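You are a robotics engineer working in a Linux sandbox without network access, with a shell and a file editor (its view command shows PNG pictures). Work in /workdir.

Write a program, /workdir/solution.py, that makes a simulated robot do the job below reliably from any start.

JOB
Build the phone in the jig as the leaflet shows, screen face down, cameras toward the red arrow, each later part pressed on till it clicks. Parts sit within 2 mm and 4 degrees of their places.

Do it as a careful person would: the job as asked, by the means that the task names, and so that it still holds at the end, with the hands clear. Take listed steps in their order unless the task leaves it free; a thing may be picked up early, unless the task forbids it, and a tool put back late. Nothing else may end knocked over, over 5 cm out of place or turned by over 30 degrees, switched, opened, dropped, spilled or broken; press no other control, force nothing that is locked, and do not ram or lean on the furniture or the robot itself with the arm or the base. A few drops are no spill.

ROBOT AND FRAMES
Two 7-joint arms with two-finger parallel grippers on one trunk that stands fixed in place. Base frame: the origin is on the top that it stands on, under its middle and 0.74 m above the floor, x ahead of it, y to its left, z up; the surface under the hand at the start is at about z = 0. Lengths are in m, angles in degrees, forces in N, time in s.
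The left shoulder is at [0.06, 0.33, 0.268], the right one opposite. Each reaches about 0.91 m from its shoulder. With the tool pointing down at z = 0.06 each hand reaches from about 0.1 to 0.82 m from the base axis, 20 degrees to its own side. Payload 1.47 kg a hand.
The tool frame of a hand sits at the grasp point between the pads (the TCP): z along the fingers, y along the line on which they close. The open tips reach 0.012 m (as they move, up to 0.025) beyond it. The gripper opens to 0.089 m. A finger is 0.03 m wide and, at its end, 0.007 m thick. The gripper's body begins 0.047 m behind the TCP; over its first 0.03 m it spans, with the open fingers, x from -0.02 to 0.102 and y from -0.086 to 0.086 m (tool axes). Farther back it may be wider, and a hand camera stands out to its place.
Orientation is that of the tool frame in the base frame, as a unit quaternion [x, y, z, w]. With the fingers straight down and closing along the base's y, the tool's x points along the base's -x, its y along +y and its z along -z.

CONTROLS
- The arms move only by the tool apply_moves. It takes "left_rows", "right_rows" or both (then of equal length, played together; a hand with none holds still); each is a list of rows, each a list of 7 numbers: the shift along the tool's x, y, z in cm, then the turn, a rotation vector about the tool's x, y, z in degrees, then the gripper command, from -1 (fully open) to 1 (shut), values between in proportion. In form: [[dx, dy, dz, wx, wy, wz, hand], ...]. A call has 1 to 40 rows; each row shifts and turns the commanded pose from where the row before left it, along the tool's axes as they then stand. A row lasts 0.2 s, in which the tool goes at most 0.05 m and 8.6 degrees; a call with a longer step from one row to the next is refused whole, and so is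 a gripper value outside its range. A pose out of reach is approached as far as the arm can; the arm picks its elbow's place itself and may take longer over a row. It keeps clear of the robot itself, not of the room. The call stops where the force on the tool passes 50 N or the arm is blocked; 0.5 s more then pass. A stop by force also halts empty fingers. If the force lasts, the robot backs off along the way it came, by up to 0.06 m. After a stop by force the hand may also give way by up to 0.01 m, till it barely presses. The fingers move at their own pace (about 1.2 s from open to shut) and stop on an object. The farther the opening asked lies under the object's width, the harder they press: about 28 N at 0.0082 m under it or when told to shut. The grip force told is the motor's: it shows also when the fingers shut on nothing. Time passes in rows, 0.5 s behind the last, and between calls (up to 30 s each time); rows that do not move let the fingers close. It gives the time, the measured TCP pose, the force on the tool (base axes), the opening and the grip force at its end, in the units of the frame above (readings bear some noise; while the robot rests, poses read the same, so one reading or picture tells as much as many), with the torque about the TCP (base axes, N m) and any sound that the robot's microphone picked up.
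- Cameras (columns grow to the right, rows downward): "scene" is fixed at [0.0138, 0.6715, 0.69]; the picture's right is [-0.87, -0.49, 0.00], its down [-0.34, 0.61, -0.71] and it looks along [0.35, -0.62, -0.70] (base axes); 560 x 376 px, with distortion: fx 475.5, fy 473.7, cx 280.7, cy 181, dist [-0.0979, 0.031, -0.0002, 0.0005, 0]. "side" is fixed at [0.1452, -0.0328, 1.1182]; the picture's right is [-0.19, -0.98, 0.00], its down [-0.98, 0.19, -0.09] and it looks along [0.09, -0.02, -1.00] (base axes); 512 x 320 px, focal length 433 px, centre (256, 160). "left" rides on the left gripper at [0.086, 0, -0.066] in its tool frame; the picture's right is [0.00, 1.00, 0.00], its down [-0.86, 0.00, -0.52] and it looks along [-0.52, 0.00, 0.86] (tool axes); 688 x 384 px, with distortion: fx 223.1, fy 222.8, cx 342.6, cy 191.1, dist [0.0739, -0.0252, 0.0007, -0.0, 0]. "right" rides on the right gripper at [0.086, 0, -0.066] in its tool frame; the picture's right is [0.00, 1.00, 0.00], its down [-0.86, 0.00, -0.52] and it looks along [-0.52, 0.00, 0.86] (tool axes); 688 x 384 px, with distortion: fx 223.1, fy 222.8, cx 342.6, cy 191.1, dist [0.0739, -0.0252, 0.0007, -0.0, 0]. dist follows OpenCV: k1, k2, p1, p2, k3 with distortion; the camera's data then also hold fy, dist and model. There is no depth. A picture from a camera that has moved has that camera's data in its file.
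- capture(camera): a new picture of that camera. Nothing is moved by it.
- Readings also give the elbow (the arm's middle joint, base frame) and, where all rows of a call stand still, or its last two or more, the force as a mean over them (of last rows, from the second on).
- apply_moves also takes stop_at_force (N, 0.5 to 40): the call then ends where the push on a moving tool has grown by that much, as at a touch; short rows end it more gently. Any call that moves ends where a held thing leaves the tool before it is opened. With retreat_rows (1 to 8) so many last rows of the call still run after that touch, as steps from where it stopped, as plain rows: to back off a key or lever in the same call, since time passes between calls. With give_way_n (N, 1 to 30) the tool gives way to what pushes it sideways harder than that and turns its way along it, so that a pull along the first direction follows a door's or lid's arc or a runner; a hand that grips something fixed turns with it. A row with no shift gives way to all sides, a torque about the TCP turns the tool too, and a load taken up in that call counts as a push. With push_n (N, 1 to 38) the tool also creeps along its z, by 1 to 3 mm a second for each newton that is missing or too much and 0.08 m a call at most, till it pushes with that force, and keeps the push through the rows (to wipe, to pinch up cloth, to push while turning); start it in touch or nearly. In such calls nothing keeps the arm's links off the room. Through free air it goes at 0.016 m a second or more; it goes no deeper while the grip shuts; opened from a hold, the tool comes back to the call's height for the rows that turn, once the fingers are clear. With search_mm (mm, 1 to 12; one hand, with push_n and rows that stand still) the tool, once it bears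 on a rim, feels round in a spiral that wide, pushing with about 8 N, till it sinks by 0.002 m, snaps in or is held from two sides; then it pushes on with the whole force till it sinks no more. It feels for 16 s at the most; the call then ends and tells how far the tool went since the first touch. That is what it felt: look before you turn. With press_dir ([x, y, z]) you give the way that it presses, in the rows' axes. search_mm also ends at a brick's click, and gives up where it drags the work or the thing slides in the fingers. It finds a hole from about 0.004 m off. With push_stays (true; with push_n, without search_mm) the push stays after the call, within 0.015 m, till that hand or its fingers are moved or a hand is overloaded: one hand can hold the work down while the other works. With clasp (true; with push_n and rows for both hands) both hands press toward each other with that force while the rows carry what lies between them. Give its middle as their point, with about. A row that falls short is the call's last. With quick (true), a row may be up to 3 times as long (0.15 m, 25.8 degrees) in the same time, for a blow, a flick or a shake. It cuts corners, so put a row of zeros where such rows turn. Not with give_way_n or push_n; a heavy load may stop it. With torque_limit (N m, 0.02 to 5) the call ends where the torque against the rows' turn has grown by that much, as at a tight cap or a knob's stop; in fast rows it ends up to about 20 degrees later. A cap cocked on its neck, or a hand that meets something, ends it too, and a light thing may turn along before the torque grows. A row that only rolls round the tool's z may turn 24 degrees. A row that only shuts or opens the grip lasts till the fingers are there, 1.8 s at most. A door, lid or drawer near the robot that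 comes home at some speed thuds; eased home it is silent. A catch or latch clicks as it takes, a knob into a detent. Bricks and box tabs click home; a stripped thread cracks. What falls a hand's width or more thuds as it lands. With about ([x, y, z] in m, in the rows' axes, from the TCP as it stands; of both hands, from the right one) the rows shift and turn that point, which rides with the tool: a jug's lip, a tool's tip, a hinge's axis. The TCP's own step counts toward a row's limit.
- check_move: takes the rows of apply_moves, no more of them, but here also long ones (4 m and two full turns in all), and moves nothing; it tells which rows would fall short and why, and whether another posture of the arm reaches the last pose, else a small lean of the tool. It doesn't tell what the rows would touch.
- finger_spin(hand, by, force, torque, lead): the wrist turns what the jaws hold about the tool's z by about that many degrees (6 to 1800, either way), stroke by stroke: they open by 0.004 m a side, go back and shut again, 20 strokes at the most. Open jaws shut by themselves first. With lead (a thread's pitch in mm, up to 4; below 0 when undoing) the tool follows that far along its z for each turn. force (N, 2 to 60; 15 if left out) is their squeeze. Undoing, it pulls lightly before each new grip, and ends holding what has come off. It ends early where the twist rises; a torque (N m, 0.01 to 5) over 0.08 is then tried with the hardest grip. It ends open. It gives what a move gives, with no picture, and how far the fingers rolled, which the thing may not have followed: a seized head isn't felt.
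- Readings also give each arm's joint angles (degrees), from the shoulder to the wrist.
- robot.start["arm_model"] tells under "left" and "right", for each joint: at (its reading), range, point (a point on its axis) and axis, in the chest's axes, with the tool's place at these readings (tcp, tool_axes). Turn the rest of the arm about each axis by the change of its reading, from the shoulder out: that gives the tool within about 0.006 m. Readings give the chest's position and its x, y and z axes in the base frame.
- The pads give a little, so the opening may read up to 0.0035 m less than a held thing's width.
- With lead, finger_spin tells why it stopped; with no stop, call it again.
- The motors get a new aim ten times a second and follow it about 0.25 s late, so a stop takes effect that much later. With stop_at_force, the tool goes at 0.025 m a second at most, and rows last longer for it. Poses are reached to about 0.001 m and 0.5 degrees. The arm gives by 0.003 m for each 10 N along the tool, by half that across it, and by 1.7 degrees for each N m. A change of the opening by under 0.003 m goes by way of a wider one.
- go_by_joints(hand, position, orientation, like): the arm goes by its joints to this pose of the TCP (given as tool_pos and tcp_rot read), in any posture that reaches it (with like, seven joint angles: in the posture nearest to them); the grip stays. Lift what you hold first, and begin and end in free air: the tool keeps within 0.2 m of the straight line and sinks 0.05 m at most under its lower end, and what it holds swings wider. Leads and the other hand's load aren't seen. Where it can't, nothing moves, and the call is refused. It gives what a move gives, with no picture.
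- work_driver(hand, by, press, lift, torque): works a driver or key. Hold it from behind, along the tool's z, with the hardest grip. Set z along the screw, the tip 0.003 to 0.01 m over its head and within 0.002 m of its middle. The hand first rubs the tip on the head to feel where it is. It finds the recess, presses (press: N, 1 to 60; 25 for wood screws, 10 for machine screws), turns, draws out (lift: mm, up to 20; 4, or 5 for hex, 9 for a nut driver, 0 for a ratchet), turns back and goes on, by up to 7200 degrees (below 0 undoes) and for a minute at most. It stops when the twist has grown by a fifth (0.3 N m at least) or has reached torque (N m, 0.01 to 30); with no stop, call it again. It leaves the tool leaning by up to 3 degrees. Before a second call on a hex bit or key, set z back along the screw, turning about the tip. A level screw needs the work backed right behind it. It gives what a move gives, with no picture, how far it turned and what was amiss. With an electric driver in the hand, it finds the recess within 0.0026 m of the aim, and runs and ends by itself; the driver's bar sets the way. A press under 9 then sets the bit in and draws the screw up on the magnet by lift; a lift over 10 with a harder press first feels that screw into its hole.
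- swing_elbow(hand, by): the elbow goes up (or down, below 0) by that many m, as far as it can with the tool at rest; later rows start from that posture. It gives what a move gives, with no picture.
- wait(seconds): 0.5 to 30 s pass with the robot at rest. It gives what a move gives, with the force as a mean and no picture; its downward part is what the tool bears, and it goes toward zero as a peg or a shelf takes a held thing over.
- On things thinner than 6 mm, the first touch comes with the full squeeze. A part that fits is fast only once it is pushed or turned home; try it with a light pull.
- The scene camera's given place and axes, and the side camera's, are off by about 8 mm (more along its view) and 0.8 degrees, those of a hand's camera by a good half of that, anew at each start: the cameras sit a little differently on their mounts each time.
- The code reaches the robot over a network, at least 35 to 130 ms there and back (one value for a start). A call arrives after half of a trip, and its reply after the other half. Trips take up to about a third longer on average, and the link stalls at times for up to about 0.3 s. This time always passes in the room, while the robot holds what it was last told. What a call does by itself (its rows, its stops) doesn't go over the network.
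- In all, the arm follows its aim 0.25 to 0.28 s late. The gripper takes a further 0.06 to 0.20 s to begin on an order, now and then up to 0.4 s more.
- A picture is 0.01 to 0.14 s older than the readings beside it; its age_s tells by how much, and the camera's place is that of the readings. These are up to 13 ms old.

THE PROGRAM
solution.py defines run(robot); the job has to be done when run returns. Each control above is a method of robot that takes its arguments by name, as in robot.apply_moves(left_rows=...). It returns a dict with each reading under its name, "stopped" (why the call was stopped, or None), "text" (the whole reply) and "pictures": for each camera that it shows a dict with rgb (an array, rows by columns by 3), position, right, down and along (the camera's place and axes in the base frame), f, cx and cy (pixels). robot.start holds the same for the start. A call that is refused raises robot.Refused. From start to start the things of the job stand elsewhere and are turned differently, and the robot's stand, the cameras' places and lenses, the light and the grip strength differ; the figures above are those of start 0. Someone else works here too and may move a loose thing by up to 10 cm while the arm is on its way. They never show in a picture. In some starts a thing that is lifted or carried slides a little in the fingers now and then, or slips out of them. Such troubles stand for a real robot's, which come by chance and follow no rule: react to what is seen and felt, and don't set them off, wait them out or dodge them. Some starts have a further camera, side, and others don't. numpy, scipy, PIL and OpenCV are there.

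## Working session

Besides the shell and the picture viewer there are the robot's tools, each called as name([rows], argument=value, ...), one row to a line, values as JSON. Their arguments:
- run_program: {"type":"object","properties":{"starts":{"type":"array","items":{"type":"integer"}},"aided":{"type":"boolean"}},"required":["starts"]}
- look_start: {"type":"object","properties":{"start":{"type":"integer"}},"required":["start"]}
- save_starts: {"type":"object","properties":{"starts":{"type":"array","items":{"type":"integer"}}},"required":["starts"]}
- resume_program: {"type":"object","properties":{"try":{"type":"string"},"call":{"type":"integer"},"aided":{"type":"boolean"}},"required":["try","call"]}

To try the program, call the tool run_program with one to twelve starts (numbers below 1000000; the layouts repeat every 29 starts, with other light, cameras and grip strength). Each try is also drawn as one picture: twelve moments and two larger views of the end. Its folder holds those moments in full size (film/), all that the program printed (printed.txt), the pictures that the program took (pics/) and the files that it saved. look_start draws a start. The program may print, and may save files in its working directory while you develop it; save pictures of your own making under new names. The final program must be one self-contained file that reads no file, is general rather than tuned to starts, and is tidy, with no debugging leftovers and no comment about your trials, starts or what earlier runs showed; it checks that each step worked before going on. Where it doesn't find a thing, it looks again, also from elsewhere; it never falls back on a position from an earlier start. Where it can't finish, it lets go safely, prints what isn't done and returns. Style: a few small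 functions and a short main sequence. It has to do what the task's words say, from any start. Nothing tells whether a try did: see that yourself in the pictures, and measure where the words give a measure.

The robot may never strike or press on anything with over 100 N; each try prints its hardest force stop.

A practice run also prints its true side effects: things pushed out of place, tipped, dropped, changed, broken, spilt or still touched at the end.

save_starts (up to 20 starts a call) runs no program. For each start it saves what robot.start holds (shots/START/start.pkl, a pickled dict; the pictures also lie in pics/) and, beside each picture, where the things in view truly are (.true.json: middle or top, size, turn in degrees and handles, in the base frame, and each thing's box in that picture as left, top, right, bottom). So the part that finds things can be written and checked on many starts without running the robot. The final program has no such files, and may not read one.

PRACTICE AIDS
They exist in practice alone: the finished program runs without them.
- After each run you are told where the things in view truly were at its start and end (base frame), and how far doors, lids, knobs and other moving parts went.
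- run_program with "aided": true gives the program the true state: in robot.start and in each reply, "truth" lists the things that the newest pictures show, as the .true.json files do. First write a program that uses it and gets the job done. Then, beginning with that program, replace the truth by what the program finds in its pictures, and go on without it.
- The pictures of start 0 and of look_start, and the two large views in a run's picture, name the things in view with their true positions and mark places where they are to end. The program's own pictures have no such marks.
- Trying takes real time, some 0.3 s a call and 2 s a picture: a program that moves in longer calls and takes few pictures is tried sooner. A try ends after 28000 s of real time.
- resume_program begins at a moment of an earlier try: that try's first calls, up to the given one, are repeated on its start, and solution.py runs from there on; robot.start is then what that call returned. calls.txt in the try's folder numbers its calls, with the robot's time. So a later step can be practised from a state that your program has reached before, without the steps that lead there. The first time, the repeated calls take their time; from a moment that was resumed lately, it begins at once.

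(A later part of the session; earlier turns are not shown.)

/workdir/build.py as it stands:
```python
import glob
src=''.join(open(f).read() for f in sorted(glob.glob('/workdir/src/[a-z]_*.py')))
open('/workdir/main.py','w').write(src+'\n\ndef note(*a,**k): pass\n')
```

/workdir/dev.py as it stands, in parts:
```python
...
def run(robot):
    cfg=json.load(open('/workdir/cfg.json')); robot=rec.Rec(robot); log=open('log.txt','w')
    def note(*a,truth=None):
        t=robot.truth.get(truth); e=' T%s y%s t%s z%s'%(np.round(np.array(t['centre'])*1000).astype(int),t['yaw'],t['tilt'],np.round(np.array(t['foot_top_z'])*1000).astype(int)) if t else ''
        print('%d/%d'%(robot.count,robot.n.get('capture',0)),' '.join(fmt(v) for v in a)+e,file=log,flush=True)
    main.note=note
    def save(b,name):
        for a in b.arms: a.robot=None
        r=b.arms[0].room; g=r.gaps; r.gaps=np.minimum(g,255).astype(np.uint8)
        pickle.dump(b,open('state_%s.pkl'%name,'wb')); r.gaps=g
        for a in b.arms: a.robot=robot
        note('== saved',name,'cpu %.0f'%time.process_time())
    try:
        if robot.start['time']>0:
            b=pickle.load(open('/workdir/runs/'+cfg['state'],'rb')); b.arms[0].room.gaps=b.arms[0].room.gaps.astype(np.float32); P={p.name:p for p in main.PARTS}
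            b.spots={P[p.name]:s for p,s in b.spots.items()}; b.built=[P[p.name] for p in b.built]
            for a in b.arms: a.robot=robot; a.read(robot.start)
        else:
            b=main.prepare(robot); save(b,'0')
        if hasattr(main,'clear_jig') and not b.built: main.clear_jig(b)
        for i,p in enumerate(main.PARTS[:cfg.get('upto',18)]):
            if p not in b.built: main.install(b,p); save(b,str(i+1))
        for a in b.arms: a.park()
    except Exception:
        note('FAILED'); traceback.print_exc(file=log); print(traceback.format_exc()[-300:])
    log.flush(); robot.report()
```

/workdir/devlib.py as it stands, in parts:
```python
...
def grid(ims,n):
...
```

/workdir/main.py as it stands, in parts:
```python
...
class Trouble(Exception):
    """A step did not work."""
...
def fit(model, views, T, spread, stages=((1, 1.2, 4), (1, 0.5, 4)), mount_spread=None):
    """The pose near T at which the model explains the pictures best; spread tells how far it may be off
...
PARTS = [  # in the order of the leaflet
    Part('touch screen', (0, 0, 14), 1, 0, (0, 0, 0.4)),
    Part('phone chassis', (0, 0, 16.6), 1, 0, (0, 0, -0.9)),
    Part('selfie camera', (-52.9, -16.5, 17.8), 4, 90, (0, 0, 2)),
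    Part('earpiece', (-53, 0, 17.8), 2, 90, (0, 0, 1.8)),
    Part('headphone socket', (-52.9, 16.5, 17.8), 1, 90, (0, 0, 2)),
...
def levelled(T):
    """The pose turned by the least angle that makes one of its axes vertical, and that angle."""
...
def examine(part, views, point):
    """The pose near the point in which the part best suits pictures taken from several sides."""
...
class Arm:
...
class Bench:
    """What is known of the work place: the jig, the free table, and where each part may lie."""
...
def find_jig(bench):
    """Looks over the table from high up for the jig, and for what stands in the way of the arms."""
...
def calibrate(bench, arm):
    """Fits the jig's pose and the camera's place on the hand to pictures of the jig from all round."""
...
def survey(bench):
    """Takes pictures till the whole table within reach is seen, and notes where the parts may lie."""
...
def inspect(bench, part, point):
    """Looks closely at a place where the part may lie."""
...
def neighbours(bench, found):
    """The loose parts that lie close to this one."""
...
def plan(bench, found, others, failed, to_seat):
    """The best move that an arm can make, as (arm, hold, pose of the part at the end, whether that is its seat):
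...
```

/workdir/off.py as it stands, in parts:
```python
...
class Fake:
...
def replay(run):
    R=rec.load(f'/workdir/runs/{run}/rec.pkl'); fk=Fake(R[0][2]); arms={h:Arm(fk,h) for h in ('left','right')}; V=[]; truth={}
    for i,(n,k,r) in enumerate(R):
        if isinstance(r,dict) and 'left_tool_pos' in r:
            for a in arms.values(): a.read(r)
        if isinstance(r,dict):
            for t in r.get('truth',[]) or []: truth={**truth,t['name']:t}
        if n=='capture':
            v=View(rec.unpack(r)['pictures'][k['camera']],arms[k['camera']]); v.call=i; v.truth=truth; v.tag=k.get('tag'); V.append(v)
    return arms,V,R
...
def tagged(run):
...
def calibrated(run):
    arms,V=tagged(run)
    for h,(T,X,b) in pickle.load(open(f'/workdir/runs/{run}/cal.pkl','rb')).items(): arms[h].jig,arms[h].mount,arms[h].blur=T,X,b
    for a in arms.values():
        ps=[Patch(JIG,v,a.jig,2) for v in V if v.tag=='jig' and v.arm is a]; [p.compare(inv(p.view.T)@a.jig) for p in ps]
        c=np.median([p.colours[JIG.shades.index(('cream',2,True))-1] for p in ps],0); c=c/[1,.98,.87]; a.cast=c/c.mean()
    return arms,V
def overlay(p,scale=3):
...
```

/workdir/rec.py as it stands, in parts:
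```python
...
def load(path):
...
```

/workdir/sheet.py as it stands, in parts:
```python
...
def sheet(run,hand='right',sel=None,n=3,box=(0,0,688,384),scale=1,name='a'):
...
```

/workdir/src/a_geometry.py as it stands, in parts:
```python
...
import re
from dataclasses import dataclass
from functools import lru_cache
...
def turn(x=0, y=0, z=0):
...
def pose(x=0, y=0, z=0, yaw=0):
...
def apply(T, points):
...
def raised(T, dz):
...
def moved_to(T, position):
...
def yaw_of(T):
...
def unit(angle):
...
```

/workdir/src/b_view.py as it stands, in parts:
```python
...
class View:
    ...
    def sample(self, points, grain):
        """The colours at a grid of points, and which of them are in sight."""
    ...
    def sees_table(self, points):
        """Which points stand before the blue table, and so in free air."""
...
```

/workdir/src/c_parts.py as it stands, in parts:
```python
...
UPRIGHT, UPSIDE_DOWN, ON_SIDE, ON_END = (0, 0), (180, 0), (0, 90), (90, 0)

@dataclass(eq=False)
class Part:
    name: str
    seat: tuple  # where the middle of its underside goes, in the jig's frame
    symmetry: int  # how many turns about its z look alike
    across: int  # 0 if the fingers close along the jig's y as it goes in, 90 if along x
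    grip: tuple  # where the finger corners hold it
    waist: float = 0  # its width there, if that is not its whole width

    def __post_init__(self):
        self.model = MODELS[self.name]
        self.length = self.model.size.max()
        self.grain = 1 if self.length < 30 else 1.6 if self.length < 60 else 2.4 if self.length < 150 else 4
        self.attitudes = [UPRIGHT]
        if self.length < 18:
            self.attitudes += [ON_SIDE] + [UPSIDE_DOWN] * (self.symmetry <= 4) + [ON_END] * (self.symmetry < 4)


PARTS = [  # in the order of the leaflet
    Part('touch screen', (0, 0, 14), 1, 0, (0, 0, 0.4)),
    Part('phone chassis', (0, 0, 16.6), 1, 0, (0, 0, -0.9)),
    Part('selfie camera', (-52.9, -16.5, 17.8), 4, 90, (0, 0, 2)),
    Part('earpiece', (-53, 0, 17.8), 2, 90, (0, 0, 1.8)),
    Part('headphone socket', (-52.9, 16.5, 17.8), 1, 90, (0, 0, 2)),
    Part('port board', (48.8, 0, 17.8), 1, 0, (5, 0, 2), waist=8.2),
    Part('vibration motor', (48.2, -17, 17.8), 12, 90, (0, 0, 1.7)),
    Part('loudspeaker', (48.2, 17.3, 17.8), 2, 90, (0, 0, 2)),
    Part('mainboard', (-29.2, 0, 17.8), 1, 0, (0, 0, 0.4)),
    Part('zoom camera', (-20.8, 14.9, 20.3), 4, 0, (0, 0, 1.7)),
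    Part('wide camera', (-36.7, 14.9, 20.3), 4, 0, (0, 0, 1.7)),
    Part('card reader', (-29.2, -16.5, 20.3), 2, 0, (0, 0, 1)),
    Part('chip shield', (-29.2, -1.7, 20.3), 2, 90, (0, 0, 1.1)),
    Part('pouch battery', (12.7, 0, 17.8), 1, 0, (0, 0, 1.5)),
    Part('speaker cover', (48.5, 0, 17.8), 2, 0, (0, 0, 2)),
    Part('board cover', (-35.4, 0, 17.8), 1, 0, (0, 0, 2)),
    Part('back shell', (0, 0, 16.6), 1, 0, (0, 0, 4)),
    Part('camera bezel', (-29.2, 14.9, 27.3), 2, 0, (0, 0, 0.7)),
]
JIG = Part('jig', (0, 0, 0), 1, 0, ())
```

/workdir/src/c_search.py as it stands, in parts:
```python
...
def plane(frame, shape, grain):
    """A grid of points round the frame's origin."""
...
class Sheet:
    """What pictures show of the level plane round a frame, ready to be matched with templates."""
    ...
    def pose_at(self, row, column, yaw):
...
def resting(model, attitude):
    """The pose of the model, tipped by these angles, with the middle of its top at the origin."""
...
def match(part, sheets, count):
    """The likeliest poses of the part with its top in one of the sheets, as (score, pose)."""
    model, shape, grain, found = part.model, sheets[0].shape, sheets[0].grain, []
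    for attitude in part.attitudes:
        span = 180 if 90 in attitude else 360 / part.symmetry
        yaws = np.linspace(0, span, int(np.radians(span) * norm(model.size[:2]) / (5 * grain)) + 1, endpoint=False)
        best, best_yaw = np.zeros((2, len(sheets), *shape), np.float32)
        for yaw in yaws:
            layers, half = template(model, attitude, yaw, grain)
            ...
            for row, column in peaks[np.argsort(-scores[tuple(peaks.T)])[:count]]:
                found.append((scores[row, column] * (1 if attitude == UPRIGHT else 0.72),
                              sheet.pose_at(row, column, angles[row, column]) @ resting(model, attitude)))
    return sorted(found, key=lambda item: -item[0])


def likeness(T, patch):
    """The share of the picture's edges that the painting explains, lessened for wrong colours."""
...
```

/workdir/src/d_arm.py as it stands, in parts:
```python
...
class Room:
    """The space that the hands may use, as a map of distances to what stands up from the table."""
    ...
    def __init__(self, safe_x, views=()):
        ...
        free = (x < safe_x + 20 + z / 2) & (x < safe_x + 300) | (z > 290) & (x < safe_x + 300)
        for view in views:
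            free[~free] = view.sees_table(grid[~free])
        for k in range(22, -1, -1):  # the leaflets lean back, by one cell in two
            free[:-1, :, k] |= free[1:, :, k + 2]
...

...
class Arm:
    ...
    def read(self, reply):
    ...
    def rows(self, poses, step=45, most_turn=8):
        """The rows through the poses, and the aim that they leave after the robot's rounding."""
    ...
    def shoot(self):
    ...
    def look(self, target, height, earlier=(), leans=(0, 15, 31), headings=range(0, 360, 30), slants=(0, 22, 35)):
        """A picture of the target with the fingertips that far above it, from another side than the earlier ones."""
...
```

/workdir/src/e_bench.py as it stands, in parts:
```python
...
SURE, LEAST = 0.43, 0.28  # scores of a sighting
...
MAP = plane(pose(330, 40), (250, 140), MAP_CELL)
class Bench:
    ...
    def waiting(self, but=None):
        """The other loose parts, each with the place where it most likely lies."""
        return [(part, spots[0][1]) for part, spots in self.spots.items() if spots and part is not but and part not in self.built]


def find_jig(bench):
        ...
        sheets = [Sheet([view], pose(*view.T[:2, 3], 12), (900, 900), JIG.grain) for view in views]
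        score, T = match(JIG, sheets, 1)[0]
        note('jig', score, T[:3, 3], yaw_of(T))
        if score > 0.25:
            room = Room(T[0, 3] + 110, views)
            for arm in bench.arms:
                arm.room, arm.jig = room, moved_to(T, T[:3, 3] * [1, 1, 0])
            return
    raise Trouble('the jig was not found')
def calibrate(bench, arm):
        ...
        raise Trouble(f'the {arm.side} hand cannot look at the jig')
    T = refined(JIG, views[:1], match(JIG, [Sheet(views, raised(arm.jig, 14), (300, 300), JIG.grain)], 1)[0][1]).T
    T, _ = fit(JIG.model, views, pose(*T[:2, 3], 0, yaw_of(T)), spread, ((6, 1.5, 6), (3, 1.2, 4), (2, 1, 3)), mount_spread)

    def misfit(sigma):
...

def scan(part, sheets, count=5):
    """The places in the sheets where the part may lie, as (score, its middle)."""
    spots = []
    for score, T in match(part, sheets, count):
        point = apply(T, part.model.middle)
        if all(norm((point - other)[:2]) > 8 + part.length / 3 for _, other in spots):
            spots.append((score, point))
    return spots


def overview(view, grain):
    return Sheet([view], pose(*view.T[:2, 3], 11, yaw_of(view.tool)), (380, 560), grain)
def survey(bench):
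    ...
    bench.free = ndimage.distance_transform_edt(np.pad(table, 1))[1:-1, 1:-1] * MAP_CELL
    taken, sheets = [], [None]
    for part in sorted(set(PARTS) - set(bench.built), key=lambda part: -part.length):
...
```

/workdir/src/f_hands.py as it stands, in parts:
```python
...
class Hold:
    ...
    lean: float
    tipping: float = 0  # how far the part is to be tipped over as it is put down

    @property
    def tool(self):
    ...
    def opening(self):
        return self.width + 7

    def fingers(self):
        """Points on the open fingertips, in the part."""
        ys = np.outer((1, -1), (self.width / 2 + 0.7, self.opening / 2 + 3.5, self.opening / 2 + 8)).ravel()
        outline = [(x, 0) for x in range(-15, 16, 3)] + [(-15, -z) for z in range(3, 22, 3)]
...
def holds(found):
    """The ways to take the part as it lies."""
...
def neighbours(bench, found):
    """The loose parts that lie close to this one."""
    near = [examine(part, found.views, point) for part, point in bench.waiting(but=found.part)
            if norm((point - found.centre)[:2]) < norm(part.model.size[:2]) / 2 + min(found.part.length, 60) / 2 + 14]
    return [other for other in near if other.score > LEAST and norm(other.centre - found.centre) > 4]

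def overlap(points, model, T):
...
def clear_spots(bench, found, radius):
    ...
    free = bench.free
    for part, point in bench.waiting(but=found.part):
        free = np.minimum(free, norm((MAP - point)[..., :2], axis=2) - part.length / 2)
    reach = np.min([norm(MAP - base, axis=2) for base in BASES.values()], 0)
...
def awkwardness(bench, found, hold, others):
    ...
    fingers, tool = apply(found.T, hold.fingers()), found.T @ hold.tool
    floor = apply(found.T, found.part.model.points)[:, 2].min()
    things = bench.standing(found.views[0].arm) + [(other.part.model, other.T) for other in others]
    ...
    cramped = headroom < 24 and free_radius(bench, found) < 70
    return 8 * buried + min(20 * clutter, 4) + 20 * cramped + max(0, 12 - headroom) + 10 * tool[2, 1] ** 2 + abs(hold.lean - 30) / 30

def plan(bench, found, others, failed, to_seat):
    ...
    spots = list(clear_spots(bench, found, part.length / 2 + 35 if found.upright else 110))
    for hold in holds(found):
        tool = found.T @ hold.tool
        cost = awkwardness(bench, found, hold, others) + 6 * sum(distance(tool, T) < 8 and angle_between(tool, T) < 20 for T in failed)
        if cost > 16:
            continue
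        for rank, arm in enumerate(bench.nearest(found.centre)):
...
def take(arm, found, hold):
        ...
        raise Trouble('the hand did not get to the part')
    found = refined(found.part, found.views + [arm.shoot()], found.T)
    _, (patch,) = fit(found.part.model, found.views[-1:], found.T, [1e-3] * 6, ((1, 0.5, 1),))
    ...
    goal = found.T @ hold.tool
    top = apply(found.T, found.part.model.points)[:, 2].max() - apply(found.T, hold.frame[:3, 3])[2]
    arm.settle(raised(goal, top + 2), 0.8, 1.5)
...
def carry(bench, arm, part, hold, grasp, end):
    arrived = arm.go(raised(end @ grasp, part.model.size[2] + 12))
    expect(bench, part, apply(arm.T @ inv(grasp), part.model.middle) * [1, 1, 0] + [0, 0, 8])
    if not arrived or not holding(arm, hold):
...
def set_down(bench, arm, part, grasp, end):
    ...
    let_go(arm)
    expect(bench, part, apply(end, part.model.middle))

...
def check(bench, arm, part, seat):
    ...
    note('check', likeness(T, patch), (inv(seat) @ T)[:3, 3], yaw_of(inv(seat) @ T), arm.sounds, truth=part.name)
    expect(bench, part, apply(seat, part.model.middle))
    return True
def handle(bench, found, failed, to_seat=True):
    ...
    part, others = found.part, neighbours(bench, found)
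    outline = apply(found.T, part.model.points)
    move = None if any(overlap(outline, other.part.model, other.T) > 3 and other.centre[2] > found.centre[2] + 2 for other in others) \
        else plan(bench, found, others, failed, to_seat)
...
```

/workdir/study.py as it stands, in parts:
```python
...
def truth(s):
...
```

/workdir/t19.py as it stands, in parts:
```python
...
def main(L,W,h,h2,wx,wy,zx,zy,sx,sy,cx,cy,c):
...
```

```bash
cd /workdir; export OMP_NUM_THREADS=1 OPENBLAS_NUM_THREADS=1
sed -i "s/Arm(fk,h) for/Arm(fk,h,None) for/" off.py
cat > t26.py <<'EOF'
from off import *
import main,dev,study,resource
def note(*a,truth=None): print('  ',' '.join(dev.fmt(v) for v in a))
main.note=note
Arm.can_reach=lambda s,p:True; Arm.park=lambda s:None
for run in sys.argv[1:]:
    arms,V=tagged(run); R=rec.load(f'runs/{run}/rec.pkl'); b=Bench(Fake(R[0][2])); del R; b.arms=[arms['left'],arms['right']]; Q={}
    for v in V: Q.setdefault(v.tag,[]).append(v)
    def pop(tag,arm=None):
        for v in Q.get(tag,[]):
            if arm in (None,v.arm): Q[tag].remove(v); return v
    t=time.time(); Bench.look=lambda s,*a,**k:pop('high'); find_jig(b); print('t',time.time()-t)
    Arm.look=lambda s,*a,**k:pop('jig',s)
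    for a in b.arms: calibrate(b,a)
    print('t',time.time()-t)
    def lk(s,*a,**k):
        v=pop('survey')
        if not v: raise Trouble('x')
        return v
    Bench.look=lk; survey(b); print('t',time.time()-t)
    for p in PARTS:
        if p.name in Q:
            vs=list(Q[p.name]); g=np.array(vs[-1].truth[p.name]['centre'])*1000; it=iter(vs+vs); Bench.look=lambda s,*a,**k:next(it); t=time.time()
            print(p.name,g,vs[-1].truth[p.name]['tilt'],[k for k,(s,x) in enumerate(b.spots[p]) if norm((x-g)[:2])<12])
            f=inspect(b,p,g); t1=time.time()-t; o=neighbours(b,f); t2=time.time()-t; plan(b,f,o,[],True); print('   ',[x.part.name for x in o],'%.1f %.1f %.1f'%(t1,t2,time.time()-t))
print(resource.getrusage(0).ru_maxrss/1000)
EOF
timeout 560 python t26.py 020_start0
```

```text
   jig 0.56 [260.4 -21.6 -6.3] -91.43
t 3.222994804382324
   calibrated left 5 [262.9 -20.0 0.0] 90.02 [0.3 -5.1 -3.9] 0.40 [0.76 0.87 0.81 0.79 0.81]
   calibrated right 4 [263.4 -19.9 -0.0] -89.91 [4.2 -2.6 -4.6] 0.80 [0.77 0.71 0.84 0.84]
t 15.12107515335083
   survey 10 15
t 79.2090106010437
touch screen [ 237. -226.   14.] 0 [0]
   examined touch screen 2 0.70 [236.9 -226.1 14.2] -87.11 0.00
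   plan touch screen right 4.00 lean 30 0 headings 92.89 90.09 True 0
    ['phone chassis'] 5.3 9.2 9.5
phone chassis [ 327. -222.   15.] 0 [0]
   examined phone chassis 2 0.58 [326.9 -221.6 14.2] -87.21 0.00
   plan phone chassis right 0.50 lean 30 0 headings 92.79 90.09 True 0
    ['touch screen'] 5.4 8.9 9.2
selfie camera [260. 175.   8.] 0 [1]
   examined selfie camera 2 0.66 [260.2 175.4 8.3] 32.79 0.00
   plan selfie camera left 3.97 lean 30 0 headings -147.21 0.02 True 0
    ['port board'] 0.6 1.7 2.1
earpiece [ 229. -119.    2.] 180 [0]
   examined earpiece 2 0.66 [229.0 -119.1 1.1] -132.86 180.00
   examined earpiece 3 0.59 [229.0 -119.2 1.5] -132.79 180.00
   rival headphone socket 0.40 True
    [] 5.8 5.8 6.0
headphone socket [233. 307.  16.] 0 [0]
   examined headphone socket 2 0.77 [232.8 306.8 15.6] -92.95 0.00
   plan headphone socket left 4.50 lean 30 0 headings -2.95 -179.98 True 0
    [] 1.7 1.7 2.1
port board [282. 188.  15.] 0 [0]
   examined port board 2 0.60 [282.1 188.2 14.6] -93.57 0.00
   plan port board left 4.15 lean 18 0 headings 86.43 -89.98 True 0
    [] 1.7 1.7 1.8
vibration motor [387. -89.   2.] 0 [0]
   examined vibration motor 2 0.61 [386.7 -89.2 1.9] -1.81 0.00
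   plan vibration motor right 0.55 lean 30 0 headings 118.19 0.09 True 0
    [] 0.5 2.0 3.3
loudspeaker [163. 158.   2.] 0 [0]
   examined loudspeaker 2 0.70 [162.7 157.6 2.6] 120.84 0.00
   plan loudspeaker left 0.75 lean 30 0 headings 30.84 0.02 True 0
    [] 1.9 1.9 2.2
mainboard [ 242. -343.   15.] 0 [0]
   examined mainboard 2 0.37 [242.9 -343.3 14.5] -87.25 0.00
   rival touch screen 0.08 True
   plan mainboard right 2.65 lean 30 0 headings 92.75 90.09 True 0
    [] 16.8 16.8 17.1
zoom camera [468. 300.   2.] 180 [0]
   examined zoom camera 2 0.58 [468.3 299.9 1.9] -136.58 180.00
   examined zoom camera 3 0.46 [468.3 299.8 2.0] -136.57 180.00
   plan zoom camera left 11.24 lean 30 0 headings -136.57 90.00 False 0
    [] 2.2 2.2 2.5
wide camera [190. 314.   2.] 0 [0]
   examined wide camera 2 0.76 [190.2 314.4 2.3] 60.80 0.00
   plan wide camera left 4.60 lean 30 0 headings 60.80 -89.98 True 0
    [] 0.7 0.7 1.2
card reader [400. 297.  15.] 0 [0]
   examined card reader 2 0.67 [400.5 297.5 14.6] 86.37 0.00
   plan card reader left 0.75 lean 30 0 headings -93.63 -89.98 True 0
    [] 1.2 1.2 1.6
chip shield [338. 185.  15.] 0 [0]
   examined chip shield 2 0.81 [337.9 184.9 14.3] 86.62 0.00
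   plan chip shield left 3.92 lean 18 0 headings -3.38 0.02 True 0
    [] 1.0 1.0 1.5
pouch battery [ 332. -339.   16.] 0 [0]
   examined pouch battery 2 0.65 [332.5 -338.6 15.7] -87.07 0.00
   plan pouch battery right 0.70 lean 30 0 headings 92.93 90.09 True 0
    [] 3.2 3.2 3.7
speaker cover [329.  18.   6.] 7 [0]
   examined speaker cover 2 0.69 [328.5 18.1 6.3] 100.74 6.62
   plan speaker cover left 11.89 lean 30 0 headings -169.24 -0.00 False 0
    [] 1.7 1.7 2.0
board cover [ 296. -467.    4.] 0 [0]
   examined board cover 2 0.65 [296.0 -467.1 3.3] -165.93 0.00
   plan board cover right 1.54 lean 30 0 headings 14.07 90.09 True 0
    [] 3.5 3.5 4.0
back shell [ 471. -415.    9.] 3 [0]
   examined back shell 2 0.57 [471.0 -415.0 8.9] -52.98 2.85
   plan back shell right 1.93 lean 18 0 headings 127.02 90.09 True 0
    [] 5.4 5.4 5.7
camera bezel [397. 239.  15.] 0 [0]
   examined camera bezel 2 0.67 [397.1 239.6 14.9] 86.68 0.00
   plan camera bezel left 2.93 lean 30 0 headings 86.68 -89.98 True 0
    [] 1.0 1.0 1.5
370.932
```

```bash
cd /workdir; export OMP_NUM_THREADS=1 OPENBLAS_NUM_THREADS=1
cat > t27.py <<'EOF'
from off import *
P={p.name:p for p in PARTS}; rows=[]
import off
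for run,n in (('020_start0','mainboard'),('021_start28','mainboard'),('021_start16','mainboard'),('021_start26','back shell'),('021_start2','back shell')):
    arms,V=calibrated(run); vs=[v for v in V if v.tag==n]; t=vs[-1].truth[n]; f=examine(P[n],vs,np.array(t['centre'])*1000); print(run,f.score,f.centre,t['centre'],t['tilt'],levelled(f.T)[1])
    _,ps=fit(P[n].model,vs,f.T,[1e-3]*6,((1,.5,1),))
    r=[overlay(p,1) for p in ps]; r=[cv2.resize(i,(630,int(630*i.shape[0]/i.shape[1])),interpolation=cv2.INTER_CUBIC) for i in r]; h=max(i.shape[0] for i in r); rows.append(np.hstack([np.pad(i,((0,h-i.shape[0]),(0,0),(0,0))) for i in r]))
cv2.imwrite('v/a.png',np.vstack(rows)[...,::-1])
EOF
sed -i 's/Patch(JIG,v,a.jig,2)/Patch(JIG.model,v,a.jig,2)/; s/JIG.shades/JIG.model.shades/' off.py; python t27.py
```

```text
020_start0 0.37442403419330045 [ 242.8  -343.32   14.62] [0.242, -0.343, 0.015] 0 0.003731048036855357
021_start28 0.35281743797324916 [ 185.98 -330.74   15.74] [0.185, -0.33, 0.015] 0 0.0018834677046254372
021_start16 0.35977050151214984 [ 292.95 -313.84   15.64] [0.292, -0.314, 0.015] 0 0.0006129128857344708
021_start26 0.1837455383707991 [ 478.65 -123.35   11.29] [0.478, -0.124, 0.012] 0 2.314379773497196
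021_start2 0.3063689436444839 [364.04  17.23  11.69] [0.364, 0.018, 0.012] 0 8.720160985774528e-05
```

View /workdir/v/a.png

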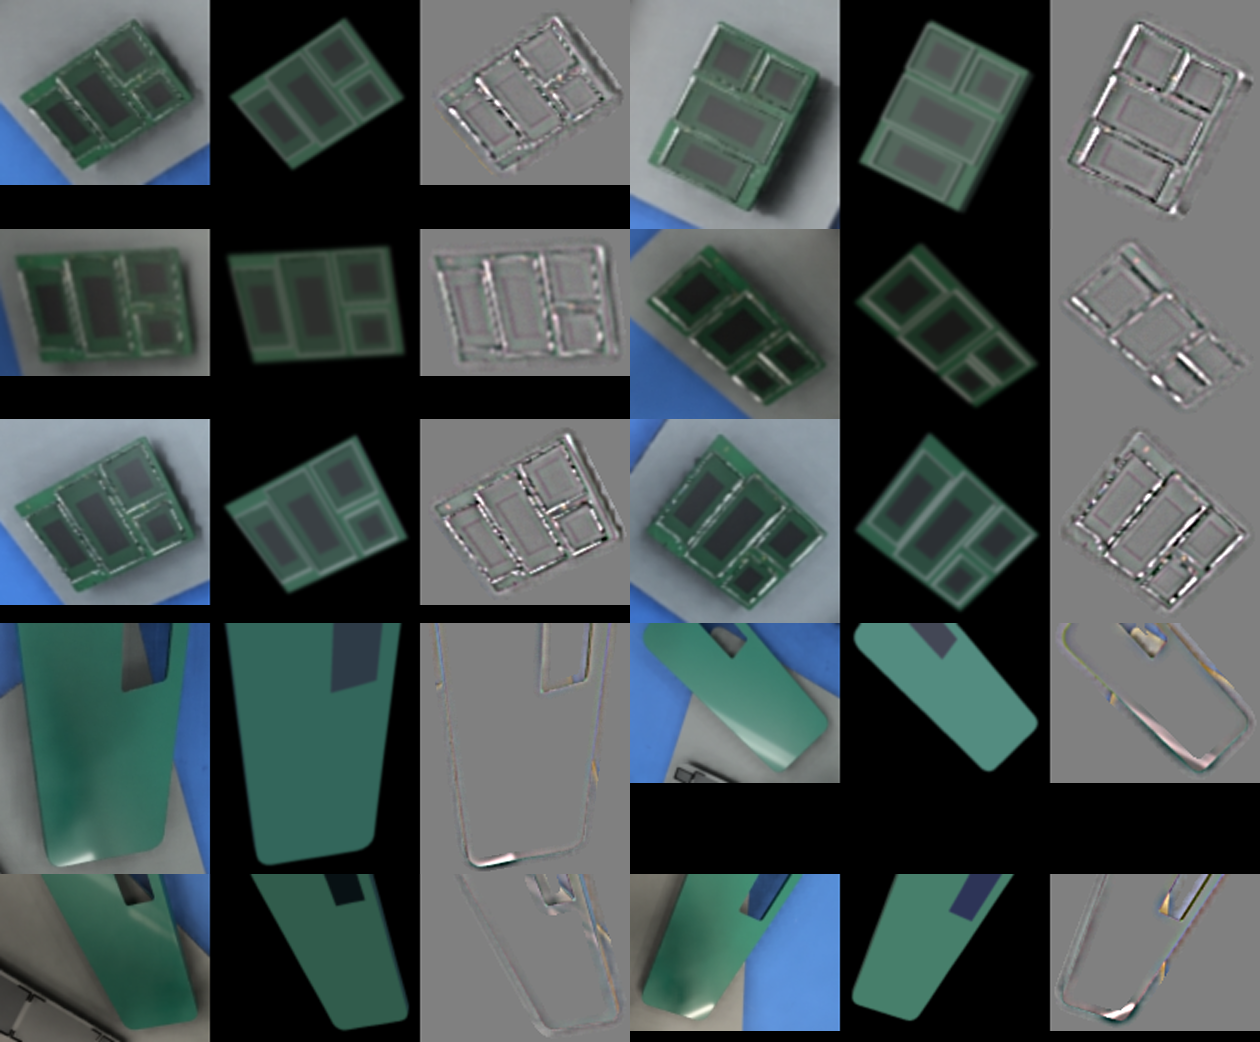

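```bash
cd /workdir; export OMP_NUM_THREADS=1 OPENBLAS_NUM_THREADS=1
python - <<'EOF'
def sub(f,*pairs):
    s=open(f).read()
    for a,b in zip(pairs[::2],pairs[1::2]):
        assert a in s,(f,a); s=s.replace(a,b)
    open(f,'w').write(s)
open('/workdir/ed.py','w').write('''def sub(f,*pairs):
    f='/workdir/src/'+f if '/' not in f else f
    s=open(f).read()
    for a,b in zip(pairs[::2],pairs[1::2]):
        assert a in s,(f,a); s=s.replace(a,b)
    open(f,'w').write(s)
def block(f,start,end,new):
    f='/workdir/src/'+f; s=open(f).read(); a=s.index(start); b=s.index(end,a+1) if end else len(s)
    open(f,'w').write(s[:a]+new+s[b:])
''')
from ed import *
block('c_search.py','@dataclass\nclass Sighting',None,'''@dataclass
class Sighting:
    part: Part
    T: np.ndarray
    score: float
    views: list = ()

    @property
    def centre(self):
        return apply(self.T, self.part.model.middle)

    @property
    def outline(self):
        return apply(self.T, self.part.model.points)

    @property
    def upright(self):
        return self.T[2, 2] > 0.71

    def turned(self, about, x=0, y=0, z=0):
        return Sighting(self.part, pose(*about) @ turn(x, y, z) @ pose(*-about) @ self.T, self.score)

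    def apart(self, other):
        return norm((self.centre - other.centre)[:2])


def likeliest(sightings):
    return sorted(sightings, key=lambda found: -found.score)


def refined(guess, views):
    """Fits the part to the pictures. A part that seems to lean only a little lies flat."""
    part, large = guess.part, guess.part.length > 30
    T, patches = fit(part.model, views, guess.T, [4, 4, 4, 15, 15, 10], ((3, 1.5, 6), (1, 0.7, 4)) if large else ((1, 1.2, 5), (1, 0.5, 4)))
    if levelled(T)[1] < 150 / part.length:
        T = levelled(T)[0]
        T, patches = fit(part.model, views, T, [2, 2, 2, *5 * np.abs(T[2, :3]) + 0.01], ((1, 0.5, 3),))
    return Sighting(part, T, np.mean([likeness(T, patch) for patch in patches]) * np.sqrt(guess.score * (1 + large)), views)


def examine(part, views, point):
    """The pose near the point in which the part best suits pictures taken from several sides."""
    grain, side = 0.6 * part.grain, norm(part.model.size[:2]) + 30
    heights = np.arange(3, max(30, point[2] + 10), 2.5 * grain)
    guesses = match(part, [Sheet(views, pose(*point[:2], z), (side, side), grain) for z in heights], 1)
    if not guesses:
        return Sighting(part, pose(*point), 0, views)
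    starts = []
    for guess in guesses:
        if guess.score > 0.6 * guesses[0].score and all(guess.T[2, :3] @ other.T[2, :3] < 0.5 for other in starts):
            starts.append(guess)
    starts += [guess.turned(guess.centre, z=180) for guess in starts if abs(guess.T[2, 2]) < 0.5 or part.symmetry == 1 and part.length < 50]
    best = likeliest(refined(guess, views) for guess in starts)[0]
    if best.score < 0.5:
        flat = next((guess for guess in guesses if guess.upright), guesses[0])
        leaning = [flat.turned(flat.centre + [0, 0, 2], *min(30, 1000 / part.length) * unit(way)) for way in range(0, 360, 60)]
        best = likeliest([best] + [refined(guess, views) for guess in leaning if guess.score > 0.2])[0]
    return best
''')
sub('c_search.py','''found.append((scores[row, column] * (1 if attitude == UPRIGHT else 0.72),
                              sheet.pose_at(row, column, angles[row, column]) @ resting(model, attitude)))
    return sorted(found, key=lambda item: -item[0])''','''T = sheet.pose_at(row, column, angles[row, column]) @ resting(model, attitude)
                found.append(Sighting(part, T, scores[row, column] * (1 if attitude == UPRIGHT else 0.72)))
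    return likeliest(found)''',', as (score, pose)."""','."""')
sub('c_parts.py',"self.grain = 1 if self.length < 30 else 1.6 if","self.grain = 1 if self.length < 19 else 1.6 if")
sub('e_bench.py','''        return [(part, spots[0][1]) for part, spots in self.spots.items() if spots and part is not but and part not in self.built]
''','''        return [spots[0] for part, spots in self.spots.items() if spots and part is not but and part not in self.built]

    def expect(self, part, T):
        """Notes where the part was last seen or left."""
        self.spots[part] = [Sighting(part, T, 1)] + [spot for spot in self.spots[part] if spot.score < 1]
''','The other loose parts, each with the place where it most likely lies.','The other loose parts, where they most likely lie.',
'''        score, T = match(JIG, sheets, 1)[0]
        note('jig', score, T[:3, 3], yaw_of(T))
        if score > 0.25:
            room = Room(T[0, 3] + 110, views)
            for arm in bench.arms:
                arm.room, arm.jig = room, moved_to(T, T[:3, 3] * [1, 1, 0])
''','''        found = match(JIG, sheets, 1)[0]
        note('jig', found.score, found.centre, yaw_of(found.T))
        if found.score > 0.25:
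            room = Room(found.centre[0] + 110, views)
            for arm in bench.arms:
                arm.room, arm.jig = room, pose(*found.centre[:2], 0, yaw_of(found.T))
''','''    T = refined(JIG, views[:1], match(JIG, [Sheet(views, raised(arm.jig, 14), (300, 300), JIG.grain)], 1)[0][1]).T
    T, _ = fit(JIG.model, views, pose(*T[:2, 3], 0, yaw_of(T)), spread, ((6, 1.5, 6), (3, 1.2, 4), (2, 1, 3)), mount_spread)
''','''    T = match(JIG, [Sheet(views, raised(arm.jig, 14), (300, 300), JIG.grain)], 1)[0].T
    T, _ = fit(JIG.model, views, pose(*T[:2, 3], 0, yaw_of(T)), spread, ((6, 1.5, 6), (3, 1.2, 4), (2, 1, 3)), mount_spread)

    def redness(end):
        samples = [view.sample(plane(end @ pose(-81, 0, 5.9), (10, 6), 1), 1) for view in views]
        return sum(np.sum(seen * (image[..., 0] - image[..., 1])) for image, seen in samples)

    T = max((T, T @ turn(z=180)), key=redness)
''')
block('e_bench.py','def scan(','def overview','''def scan(part, sheets, count=5):
    """The places in the sheets where the part may lie."""
    spots = []
    for spot in match(part, sheets, count):
        if all(spot.apart(other) > 8 + part.length / 3 for other in spots):
            spots.append(spot)
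    return spots


''')
block('e_bench.py','    taken, sheets = [], [None]',None,'''    taken, sheets = [], []
    for part in sorted(set(PARTS) - set(bench.built), key=lambda part: -part.length):
        if not sheets or sheets[0].grain != part.grain:
            sheets = [overview(view, part.grain) for view in views]
        spots = [spot for spot in scan(part, sheets) if open_table(spot.centre[None])[0]]
        for spot in spots:
            spot.score *= 0.6 if any(covers(other, spot) for other in taken) else 1
        bench.spots[part] = likeliest(spots)[:10]
        taken += bench.spots[part][:part.length > 17]
    note('survey', len(views), unseen.sum())


def covers(large, small, margin=2):
    return all(np.abs(apply(inv(large.T), small.centre)[:2]) < large.part.model.size[:2] / 2 + margin)


def inspect(bench, part, point):
    """Looks closely at a place where the part may lie."""
    height, side = 30 + max(0, part.length - 40) / 2, 2 * part.length + 50
    views = [bench.look(point, height, slants=(22, 35))]
    spots = scan(part, [Sheet(views, pose(*point[:2], point[2] + 2), (side, side), 0.7 * part.grain)], 2)
    point = max(spots, key=lambda spot: spot.score - norm(spot.centre - point) / 200).centre if spots else point
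    for _ in range(2):
        views = views + [bench.look(point, height, *views, slants=(22, 35))]
        found = examine(part, views, point)
        note('examined', part.name, len(views), found.score, found.centre, yaw_of(found.T), np.degrees(np.arccos(found.T[2, 2])), truth=part.name)
        if found.score < 0.15 or found.score > 0.5 and found.upright and (levelled(found.T)[1] < 1 or part.length > 30):
            break
        point = found.centre
    if found.score > LEAST and (found.score < 0.55 or not found.upright) and is_something_else(bench, found):
        found.score = 0
    return found


def is_something_else(bench, found):
    """Whether what was found is only a piece of a larger part."""
    for spot in bench.waiting():
        if spot.part.length > found.part.length and covers(spot, found, 6):
            rival = examine(spot.part, found.views, spot.centre)
            note('rival', spot.part.name, rival.score, covers(rival, found, -1))
            if covers(rival, found, -1) and rival.upright and rival.score > max(SURE, 0.8 * found.score):
                return True
    return False


def look_around(bench, part, point):
    """The places within a hand's length of the point where the part may lie now."""
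    views = [bench.look(point, 90, leans=(31,))]
    views.append(bench.look(point, 90, *views, leans=(31,), headings=yaw_of(views[0].tool) + np.arange(90, 271, 30)))
    spots = scan(part, [overview(view, part.grain) for view in views])
    return [Sighting(part, spot.T, spot.score + 0.1) for spot in spots if norm(spot.centre - point) < 125]


def locate(bench, part):
    """Finds the part: at its likeliest place, round about there, at the other places, then all over the table."""
    for last_resort in (False, True):
        spots, tried, best = list(bench.spots[part]), [], Sighting(part, pose(), 0)
        while spots and len(tried) < 7 and best.score < (SURE if len(tried) < 3 else LEAST + 0.07):
            spot = spots.pop(0)
            if all(spot.apart(other) > 10 for other in tried):
                tried.append(spot)
                with suppress(Trouble):
                    best = likeliest([best, inspect(bench, part, spot.centre)])[0]
                    if len(tried) == 1 and best.score < SURE:
                        spots = likeliest(spots + look_around(bench, part, spot.centre))
        if best.score > LEAST:
            bench.expect(part, best.T)
            return best
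        if not last_resort:
            survey(bench)
    raise Trouble(f'the {part.name} was not found')
''')
sub('e_bench.py',"[:part.length > 17]","[:int(part.length > 17)]")
sub('a_geometry.py',"from dataclasses","from contextlib import suppress\nfrom dataclasses")
sub('f_hands.py','''    tipping: float = 0  # how far the part is to be tipped over as it is put down
''','''    tipping: float = 0  # how far the part is to be tipped over as it is put down
    play: float = 7  # how much wider the fingers are opened
''','return self.width + 7','return self.width + self.play',"self.opening / 2 + 8)","self.opening / 2 + 7.5)",
'''    near = [examine(part, found.views, point) for part, point in bench.waiting(but=found.part)
            if norm((point - found.centre)[:2]) < norm(part.model.size[:2]) / 2 + min(found.part.length, 60) / 2 + 14]
    return [other for other in near if other.score > LEAST and norm(other.centre - found.centre) > 4]''',
'''    near = [examine(spot.part, found.views, spot.centre) for spot in bench.waiting(but=found.part)
            if norm((spot.outline - found.centre)[:, :2], axis=1).min() < min(found.part.length, 60) / 2 + 18]
    return [other for other in near if other.score > LEAST and other.apart(found) > 4]''',
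'''    for part, point in bench.waiting(but=found.part):
        free = np.minimum(free, norm((MAP - point)[..., :2], axis=2) - part.length / 2)''','''    for other in bench.waiting(but=found.part):
        free = np.minimum(free, norm((MAP - other.centre)[..., :2], axis=2) - other.part.length / 2)''',
"floor = apply(found.T, found.part.model.points)[:, 2].min()","floor = found.outline[:, 2].min()",
"    return 8 * buried + min(20 * clutter, 4)","    return min(8 * buried, 12) + buried + (7 - hold.play) / 2 + min(20 * clutter, 4)",
'''    for hold in holds(found):
''','''    for hold in (replace(hold, play=play) for hold in holds(found) for play in (7, 4)):
''',"        if cost > 16:\n","        if cost > (12 if others and to_seat else 40):\n",
"found = refined(found.part, found.views + [arm.shoot()], found.T)","found = refined(found, found.views + [arm.shoot()])",
"top = apply(found.T, found.part.model.points)[:, 2].max()","top = found.outline[:, 2].max()",
"    expect(bench, part, apply(arm.T @ inv(grasp), part.model.middle) * [1, 1, 0] + [0, 0, 8])","    bench.expect(part, pose(*(arm.T @ inv(grasp))[:2, 3], 6))",
"expect(bench, part, apply(end, part.model.middle))","bench.expect(part, end)","expect(bench, part, apply(seat, part.model.middle))","bench.expect(part, seat)",
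'''    outline = apply(found.T, part.model.points)
    move = None if any(overlap(outline,''','''    move = None if any(overlap(found.outline,''')
sub('a_geometry.py',"import dataclass","import dataclass, replace")
sub('/workdir/dev.py',"b.spots={P[p.name]:s for p,s in b.spots.items()};","b.spots={P[p.name]:[main.Sighting(P[p.name],x.T,x.score) for x in s] for p,s in b.spots.items()};")
sub('/workdir/t26.py',"[k for k,(s,x) in enumerate(b.spots[p]) if norm((x-g)[:2])<12]","[k for k,x in enumerate(b.spots[p]) if norm((x.centre-g)[:2])<12]")
sub('d_arm.py','''        for view in views:
            free[~free] = view.sees_table(grid[~free])
''','''        for view in views:
            free[~free] = np.concatenate([view.sees_table(some) for some in np.array_split(grid[~free], 6)])
''')
EOF
python build.py; timeout 560 python t26.py 021_start28 | cut -c1-150
```

```text
   jig 0.71 [307.5 25.2 2.9] -91.43
t 3.3809070587158203
   calibrated left 5 [313.2 30.1 0.0] -89.66 [-1.6 -1.4 5.2] 0.80 [0.80 0.89 0.88 0.84 0.83]
   calibrated right 5 [313.0 30.2 0.0] -89.77 [4.2 -0.8 2.0] 1.50 [0.79 0.73 0.83 0.78 0.83]
t 13.304176330566406
   survey 10 15
t 69.57281970977783
touch screen [ 177. -214.   14.] 0 [0]
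   examined touch screen 2 0.86 [177.4 -213.7 13.9] -85.82 0.00
   plan touch screen right 4.00 lean 30 0 headings 94.18 90.23 True 0
    [] 4.2 4.2 4.6
phone chassis [ 267. -207.   15.] 0 [0]
   examined phone chassis 2 0.75 [267.0 -207.2 14.8] -85.80 0.00
   plan phone chassis right 0.55 lean 30 0 headings 94.20 90.23 True 0
    [] 4.5 4.5 5.0
selfie camera [498. 317.   8.] 0 [0]
   examined selfie camera 2 0.60 [499.1 316.9 9.0] 21.50 0.00
   plan selfie camera left 4.00 lean 30 0 headings 111.50 0.34 True 0
    [] 0.6 0.6 1.5
earpiece [107. 174.   2.] 0 [0]
   examined earpiece 2 0.77 [105.9 174.4 1.4] 36.45 0.00
   plan earpiece left 2.40 lean 30 0 headings -53.55 0.34 True 0
    [] 1.3 1.3 2.1
headphone socket [288. 340.  16.] 0 [0]
   examined headphone socket 2 0.69 [287.9 339.0 14.9] -86.12 0.00
   plan headphone socket left 4.70 lean 18 0 headings -176.12 -179.66 True 0
    [] 1.8 1.8 2.7
port board [352. 228.  15.] 0 [0]
   examined port board 2 0.61 [352.0 227.2 14.7] -85.38 0.00
   plan port board left 4.00 lean 30 0 headings -85.38 -89.66 True 0
    [] 1.3 1.3 1.7
vibration motor [363. 324.   8.] 0 [0]
   examined vibration motor 2 0.62 [364.0 322.9 8.9] 2.21 0.00
   plan vibration motor left 0.33 lean 30 0 headings 92.21 0.34 True 0
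    [] 0.4 0.4 3.0
loudspeaker [399.  96.   2.] 0 [0]
   examined loudspeaker 2 0.76 [399.0 95.5 2.1] 3.18 0.00
   plan loudspeaker left 0.71 lean 30 0 headings -86.82 0.34 True 0
    [] 2.0 2.0 2.9
mainboard [ 185. -330.   15.] 0 [0]
   examined mainboard 2 0.48 [185.9 -330.6 15.3] -85.59 0.00
   examined mainboard 3 0.51 [185.9 -330.6 15.5] -85.55 0.00
   plan mainboard right 9.09 lean 45 0 headings -85.55 -89.77 True 0
    [] 11.3 11.3 12.2
zoom camera [425. 168.   2.] 0 [0]
   examined zoom camera 2 0.67 [425.1 167.3 2.7] 68.85 0.00
   plan zoom camera left 0.63 lean 30 0 headings -111.15 -89.66 True 0
    [] 0.9 0.9 1.5
wide camera [294. -22.  16.] 0 [0]
   examined wide camera 2 0.67 [294.2 -21.6 15.8] 25.18 0.00
   plan wide camera right 19.26 lean 30 0 headings 115.18 90.23 True 0
    [] 1.0 1.0 2.0
card reader [456. 351.  15.] 0 [0]
   examined card reader 2 0.69 [455.8 350.9 14.9] 94.24 0.00
   plan card reader left 0.90 lean 30 0 headings 94.24 -89.66 True 0
    [] 0.5 0.5 1.3
chip shield [408. 232.  15.] 0 [0]
   examined chip shield 2 0.67 [407.8 231.4 15.0] 94.23 0.00
   plan chip shield left 4.57 lean 18 0 headings -175.77 0.34 True 0
    [] 0.7 0.7 1.5
pouch battery [ 275. -324.   16.] 0 [0]
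   examined pouch battery 2 0.88 [275.0 -324.1 15.4] -85.72 0.00
   plan pouch battery right 0.59 lean 30 0 headings 94.28 90.23 True 0
    [] 3.2 3.2 4.0
speaker cover [186. 309.   3.] 0 [0]
   examined speaker cover 2 0.81 [186.1 308.9 3.1] 27.66 0.00
   plan speaker cover left 0.71 lean 30 0 headings 27.66 -89.66 True 0
    [] 1.4 1.4 2.3
board cover [ 553. -318.    4.] 0 [0]
   examined board cover 2 0.95 [553.1 -318.4 3.8] 162.78 0.00
   plan board cover right 5.24 lean 18 0 headings 162.78 -89.77 True 0
    [] 3.3 3.3 4.1
back shell [404. -17.   9.] 4 [0]
   examined back shell 2 0.52 [404.3 -17.1 9.8] -57.53 5.18
   plan back shell right 2.28 lean 30 0 headings 122.47 90.23 True 0
    [] 4.1 4.1 4.6
camera bezel [460. 293.  15.] 0 [0]
   examined camera bezel 2 0.94 [459.8 292.8 14.6] 94.21 0.00
   plan camera bezel left 2.10 lean 30 0 headings 94.21 -89.66 True 0
    [] 1.1 1.1 2.1
369.084
```

run_program(starts=[13,12], aided=true)

```text
start 13: the program ran to its end; ended at 1379 s after 873 calls; force stops 0; side effects: none; picture: runs/022_start13/film.png
truly, at the start (base frame, m): touch screen middle [0.269, -0.166, 0.014], turned -83.0 degrees; phone chassis middle [0.358, -0.155, 0.015], turned -83.0 degrees; headphone socket middle [0.286, 0.309, 0.016], turned -89.0 degrees; earpiece middle [0.216, -0.02, 0.002], turned 91.0 degrees; port board middle [0.344, 0.195, 0.015], turned -89.0 degrees; loudspeaker middle [0.379, -0.023, 0.002], turned -110.0 degrees; mainboard middle [0.283, -0.282, 0.015], turned -83.0 degrees; wide camera middle [0.125, 0.233, 0.002], turned 162.0 degrees; zoom camera middle [0.316, 0.14, 0.002], turned -94.0 degrees; chip shield middle [0.4, 0.196, 0.015], turned -89.0 degrees; card reader middle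 [0.454, 0.313, 0.015], turned -89.0 degrees; pouch battery middle [0.372, -0.271, 0.016], turned -83.0 degrees; board cover middle [0.607, -0.27, 0.004], turned -177.0 degrees; speaker cover middle [0.25, 0.067, 0.006], turned -46.0 degrees; back shell middle [0.437, 0.098, 0.006], turned -21.0 degrees; camera bezel middle [0.455, 0.255, 0.015], turned -89.0 degrees
truly, at the end (base frame, m): touch screen middle [0.313, 0.03, 0.015], turned -90.0 degrees; phone chassis middle [0.313, 0.03, 0.018], turned -91.0 degrees; port board middle [0.312, -0.019, 0.02], turned -90.0 degrees; loudspeaker middle [0.329, -0.018, 0.02], turned 90.0 degrees; chip shield middle [0.312, 0.059, 0.023], turned 93.0 degrees; board cover middle [0.313, 0.066, 0.022], turned -90.0 degrees; speaker cover middle [0.312, -0.018, 0.021], turned -90.0 degrees; back shell middle [0.313, 0.03, 0.022], turned -90.0 degrees; camera bezel middle [0.328, 0.059, 0.029], turned 90.0 degrees; battery cover middle [0.313, 0.73, 0.029], turned -90.0 degrees
{'check_move': (174, 203), 'apply_moves': (529, 1245), 'capture': (143, 223), 'swing_elbow': (27, 38)} cpu 283 robot time 1379.1

start 12: the program ran to its end; ended at 530 s after 711 calls; force stops 0; side effects: none; picture: runs/022_start12/film.png
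truly, at the start (base frame, m): touch screen middle [0.283, -0.065, 0.014], turned -92.0 degrees; phone chassis middle [0.373, -0.068, 0.015], turned -92.0 degrees; headphone socket middle [0.301, 0.364, 0.016], turned -87.0 degrees; earpiece middle [0.128, 0.243, 0.002], turned 71.0 degrees; selfie camera middle [0.311, 0.033, 0.002], turned -151.0 degrees; port board middle [0.362, 0.251, 0.015], turned -87.0 degrees; loudspeaker middle [0.234, 0.38, 0.002], turned -139.0 degrees; vibration motor middle [0.198, 0.219, 0.002], turned -134.0 degrees; mainboard middle [0.28, -0.182, 0.015], turned -92.0 degrees; wide camera middle [0.397, 0.167, 0.002], turned 120.0 degrees; zoom camera middle [0.54, 0.445, 0.002], turned 48.0 degrees; chip shield middle [0.417, 0.253, 0.015], turned -87.0 degrees; card reader middle [0.468, 0.372, 0.015], turned -87.0 degrees; pouch battery middle [0.37, -0.184, 0.016], turned -92.0 degrees; board cover middle [0.078, -0.201, 0.004], turned -153.0 degrees; speaker cover middle [0.347, 0.457, 0.003], turned -26.0 degrees
truly, at the end (base frame, m): touch screen middle [0.313, 0.13, 0.015], turned -90.0 degrees; phone chassis middle [0.313, 0.13, 0.018], turned -90.0 degrees; headphone socket middle [0.301, 0.364, 0.016], turned -87.0 degrees; earpiece middle [0.128, 0.243, 0.002], turned 71.0 degrees; selfie camera middle [0.297, 0.183, 0.02], turned 89.0 degrees; port board middle [0.362, 0.251, 0.015], turned -87.0 degrees; loudspeaker middle [0.234, 0.38, 0.002], turned -139.0 degrees; vibration motor middle [0.198, 0.219, 0.002], turned -134.0 degrees; mainboard middle [0.28, -0.182, 0.015], turned -92.0 degrees; wide camera middle [0.397, 0.167, 0.002], turned 120.0 degrees; zoom camera middle [0.54, 0.445, 0.002], turned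 48.0 degrees; chip shield middle [0.417, 0.253, 0.015], turned -87.0 degrees; card reader middle [0.468, 0.372, 0.015], turned -87.0 degrees; pouch battery middle [0.37, -0.184, 0.016], turned -92.0 degrees; board cover middle [0.078, -0.201, 0.004], turned -153.0 degrees; speaker cover middle [0.347, 0.457, 0.003], turned -26.0 degrees
 last):
  File "/workdir/dev.py", line 28, in run
    if p not in b.built: main.install(b,p); save(b,str(i+1))
                         ~~~~~~~~~~~~^^^^^
  File "/workdir/main.py", line 1291, in install
    raise Trouble(f'the {part.name} would not go in')
main.Trouble: the earpiece would not go in

{'check_move': (480, 791), 'apply_moves': (144, 400), 'swing_elbow': (20, 28), 'capture': (67, 111)} cpu 169 robot time 530.3
```

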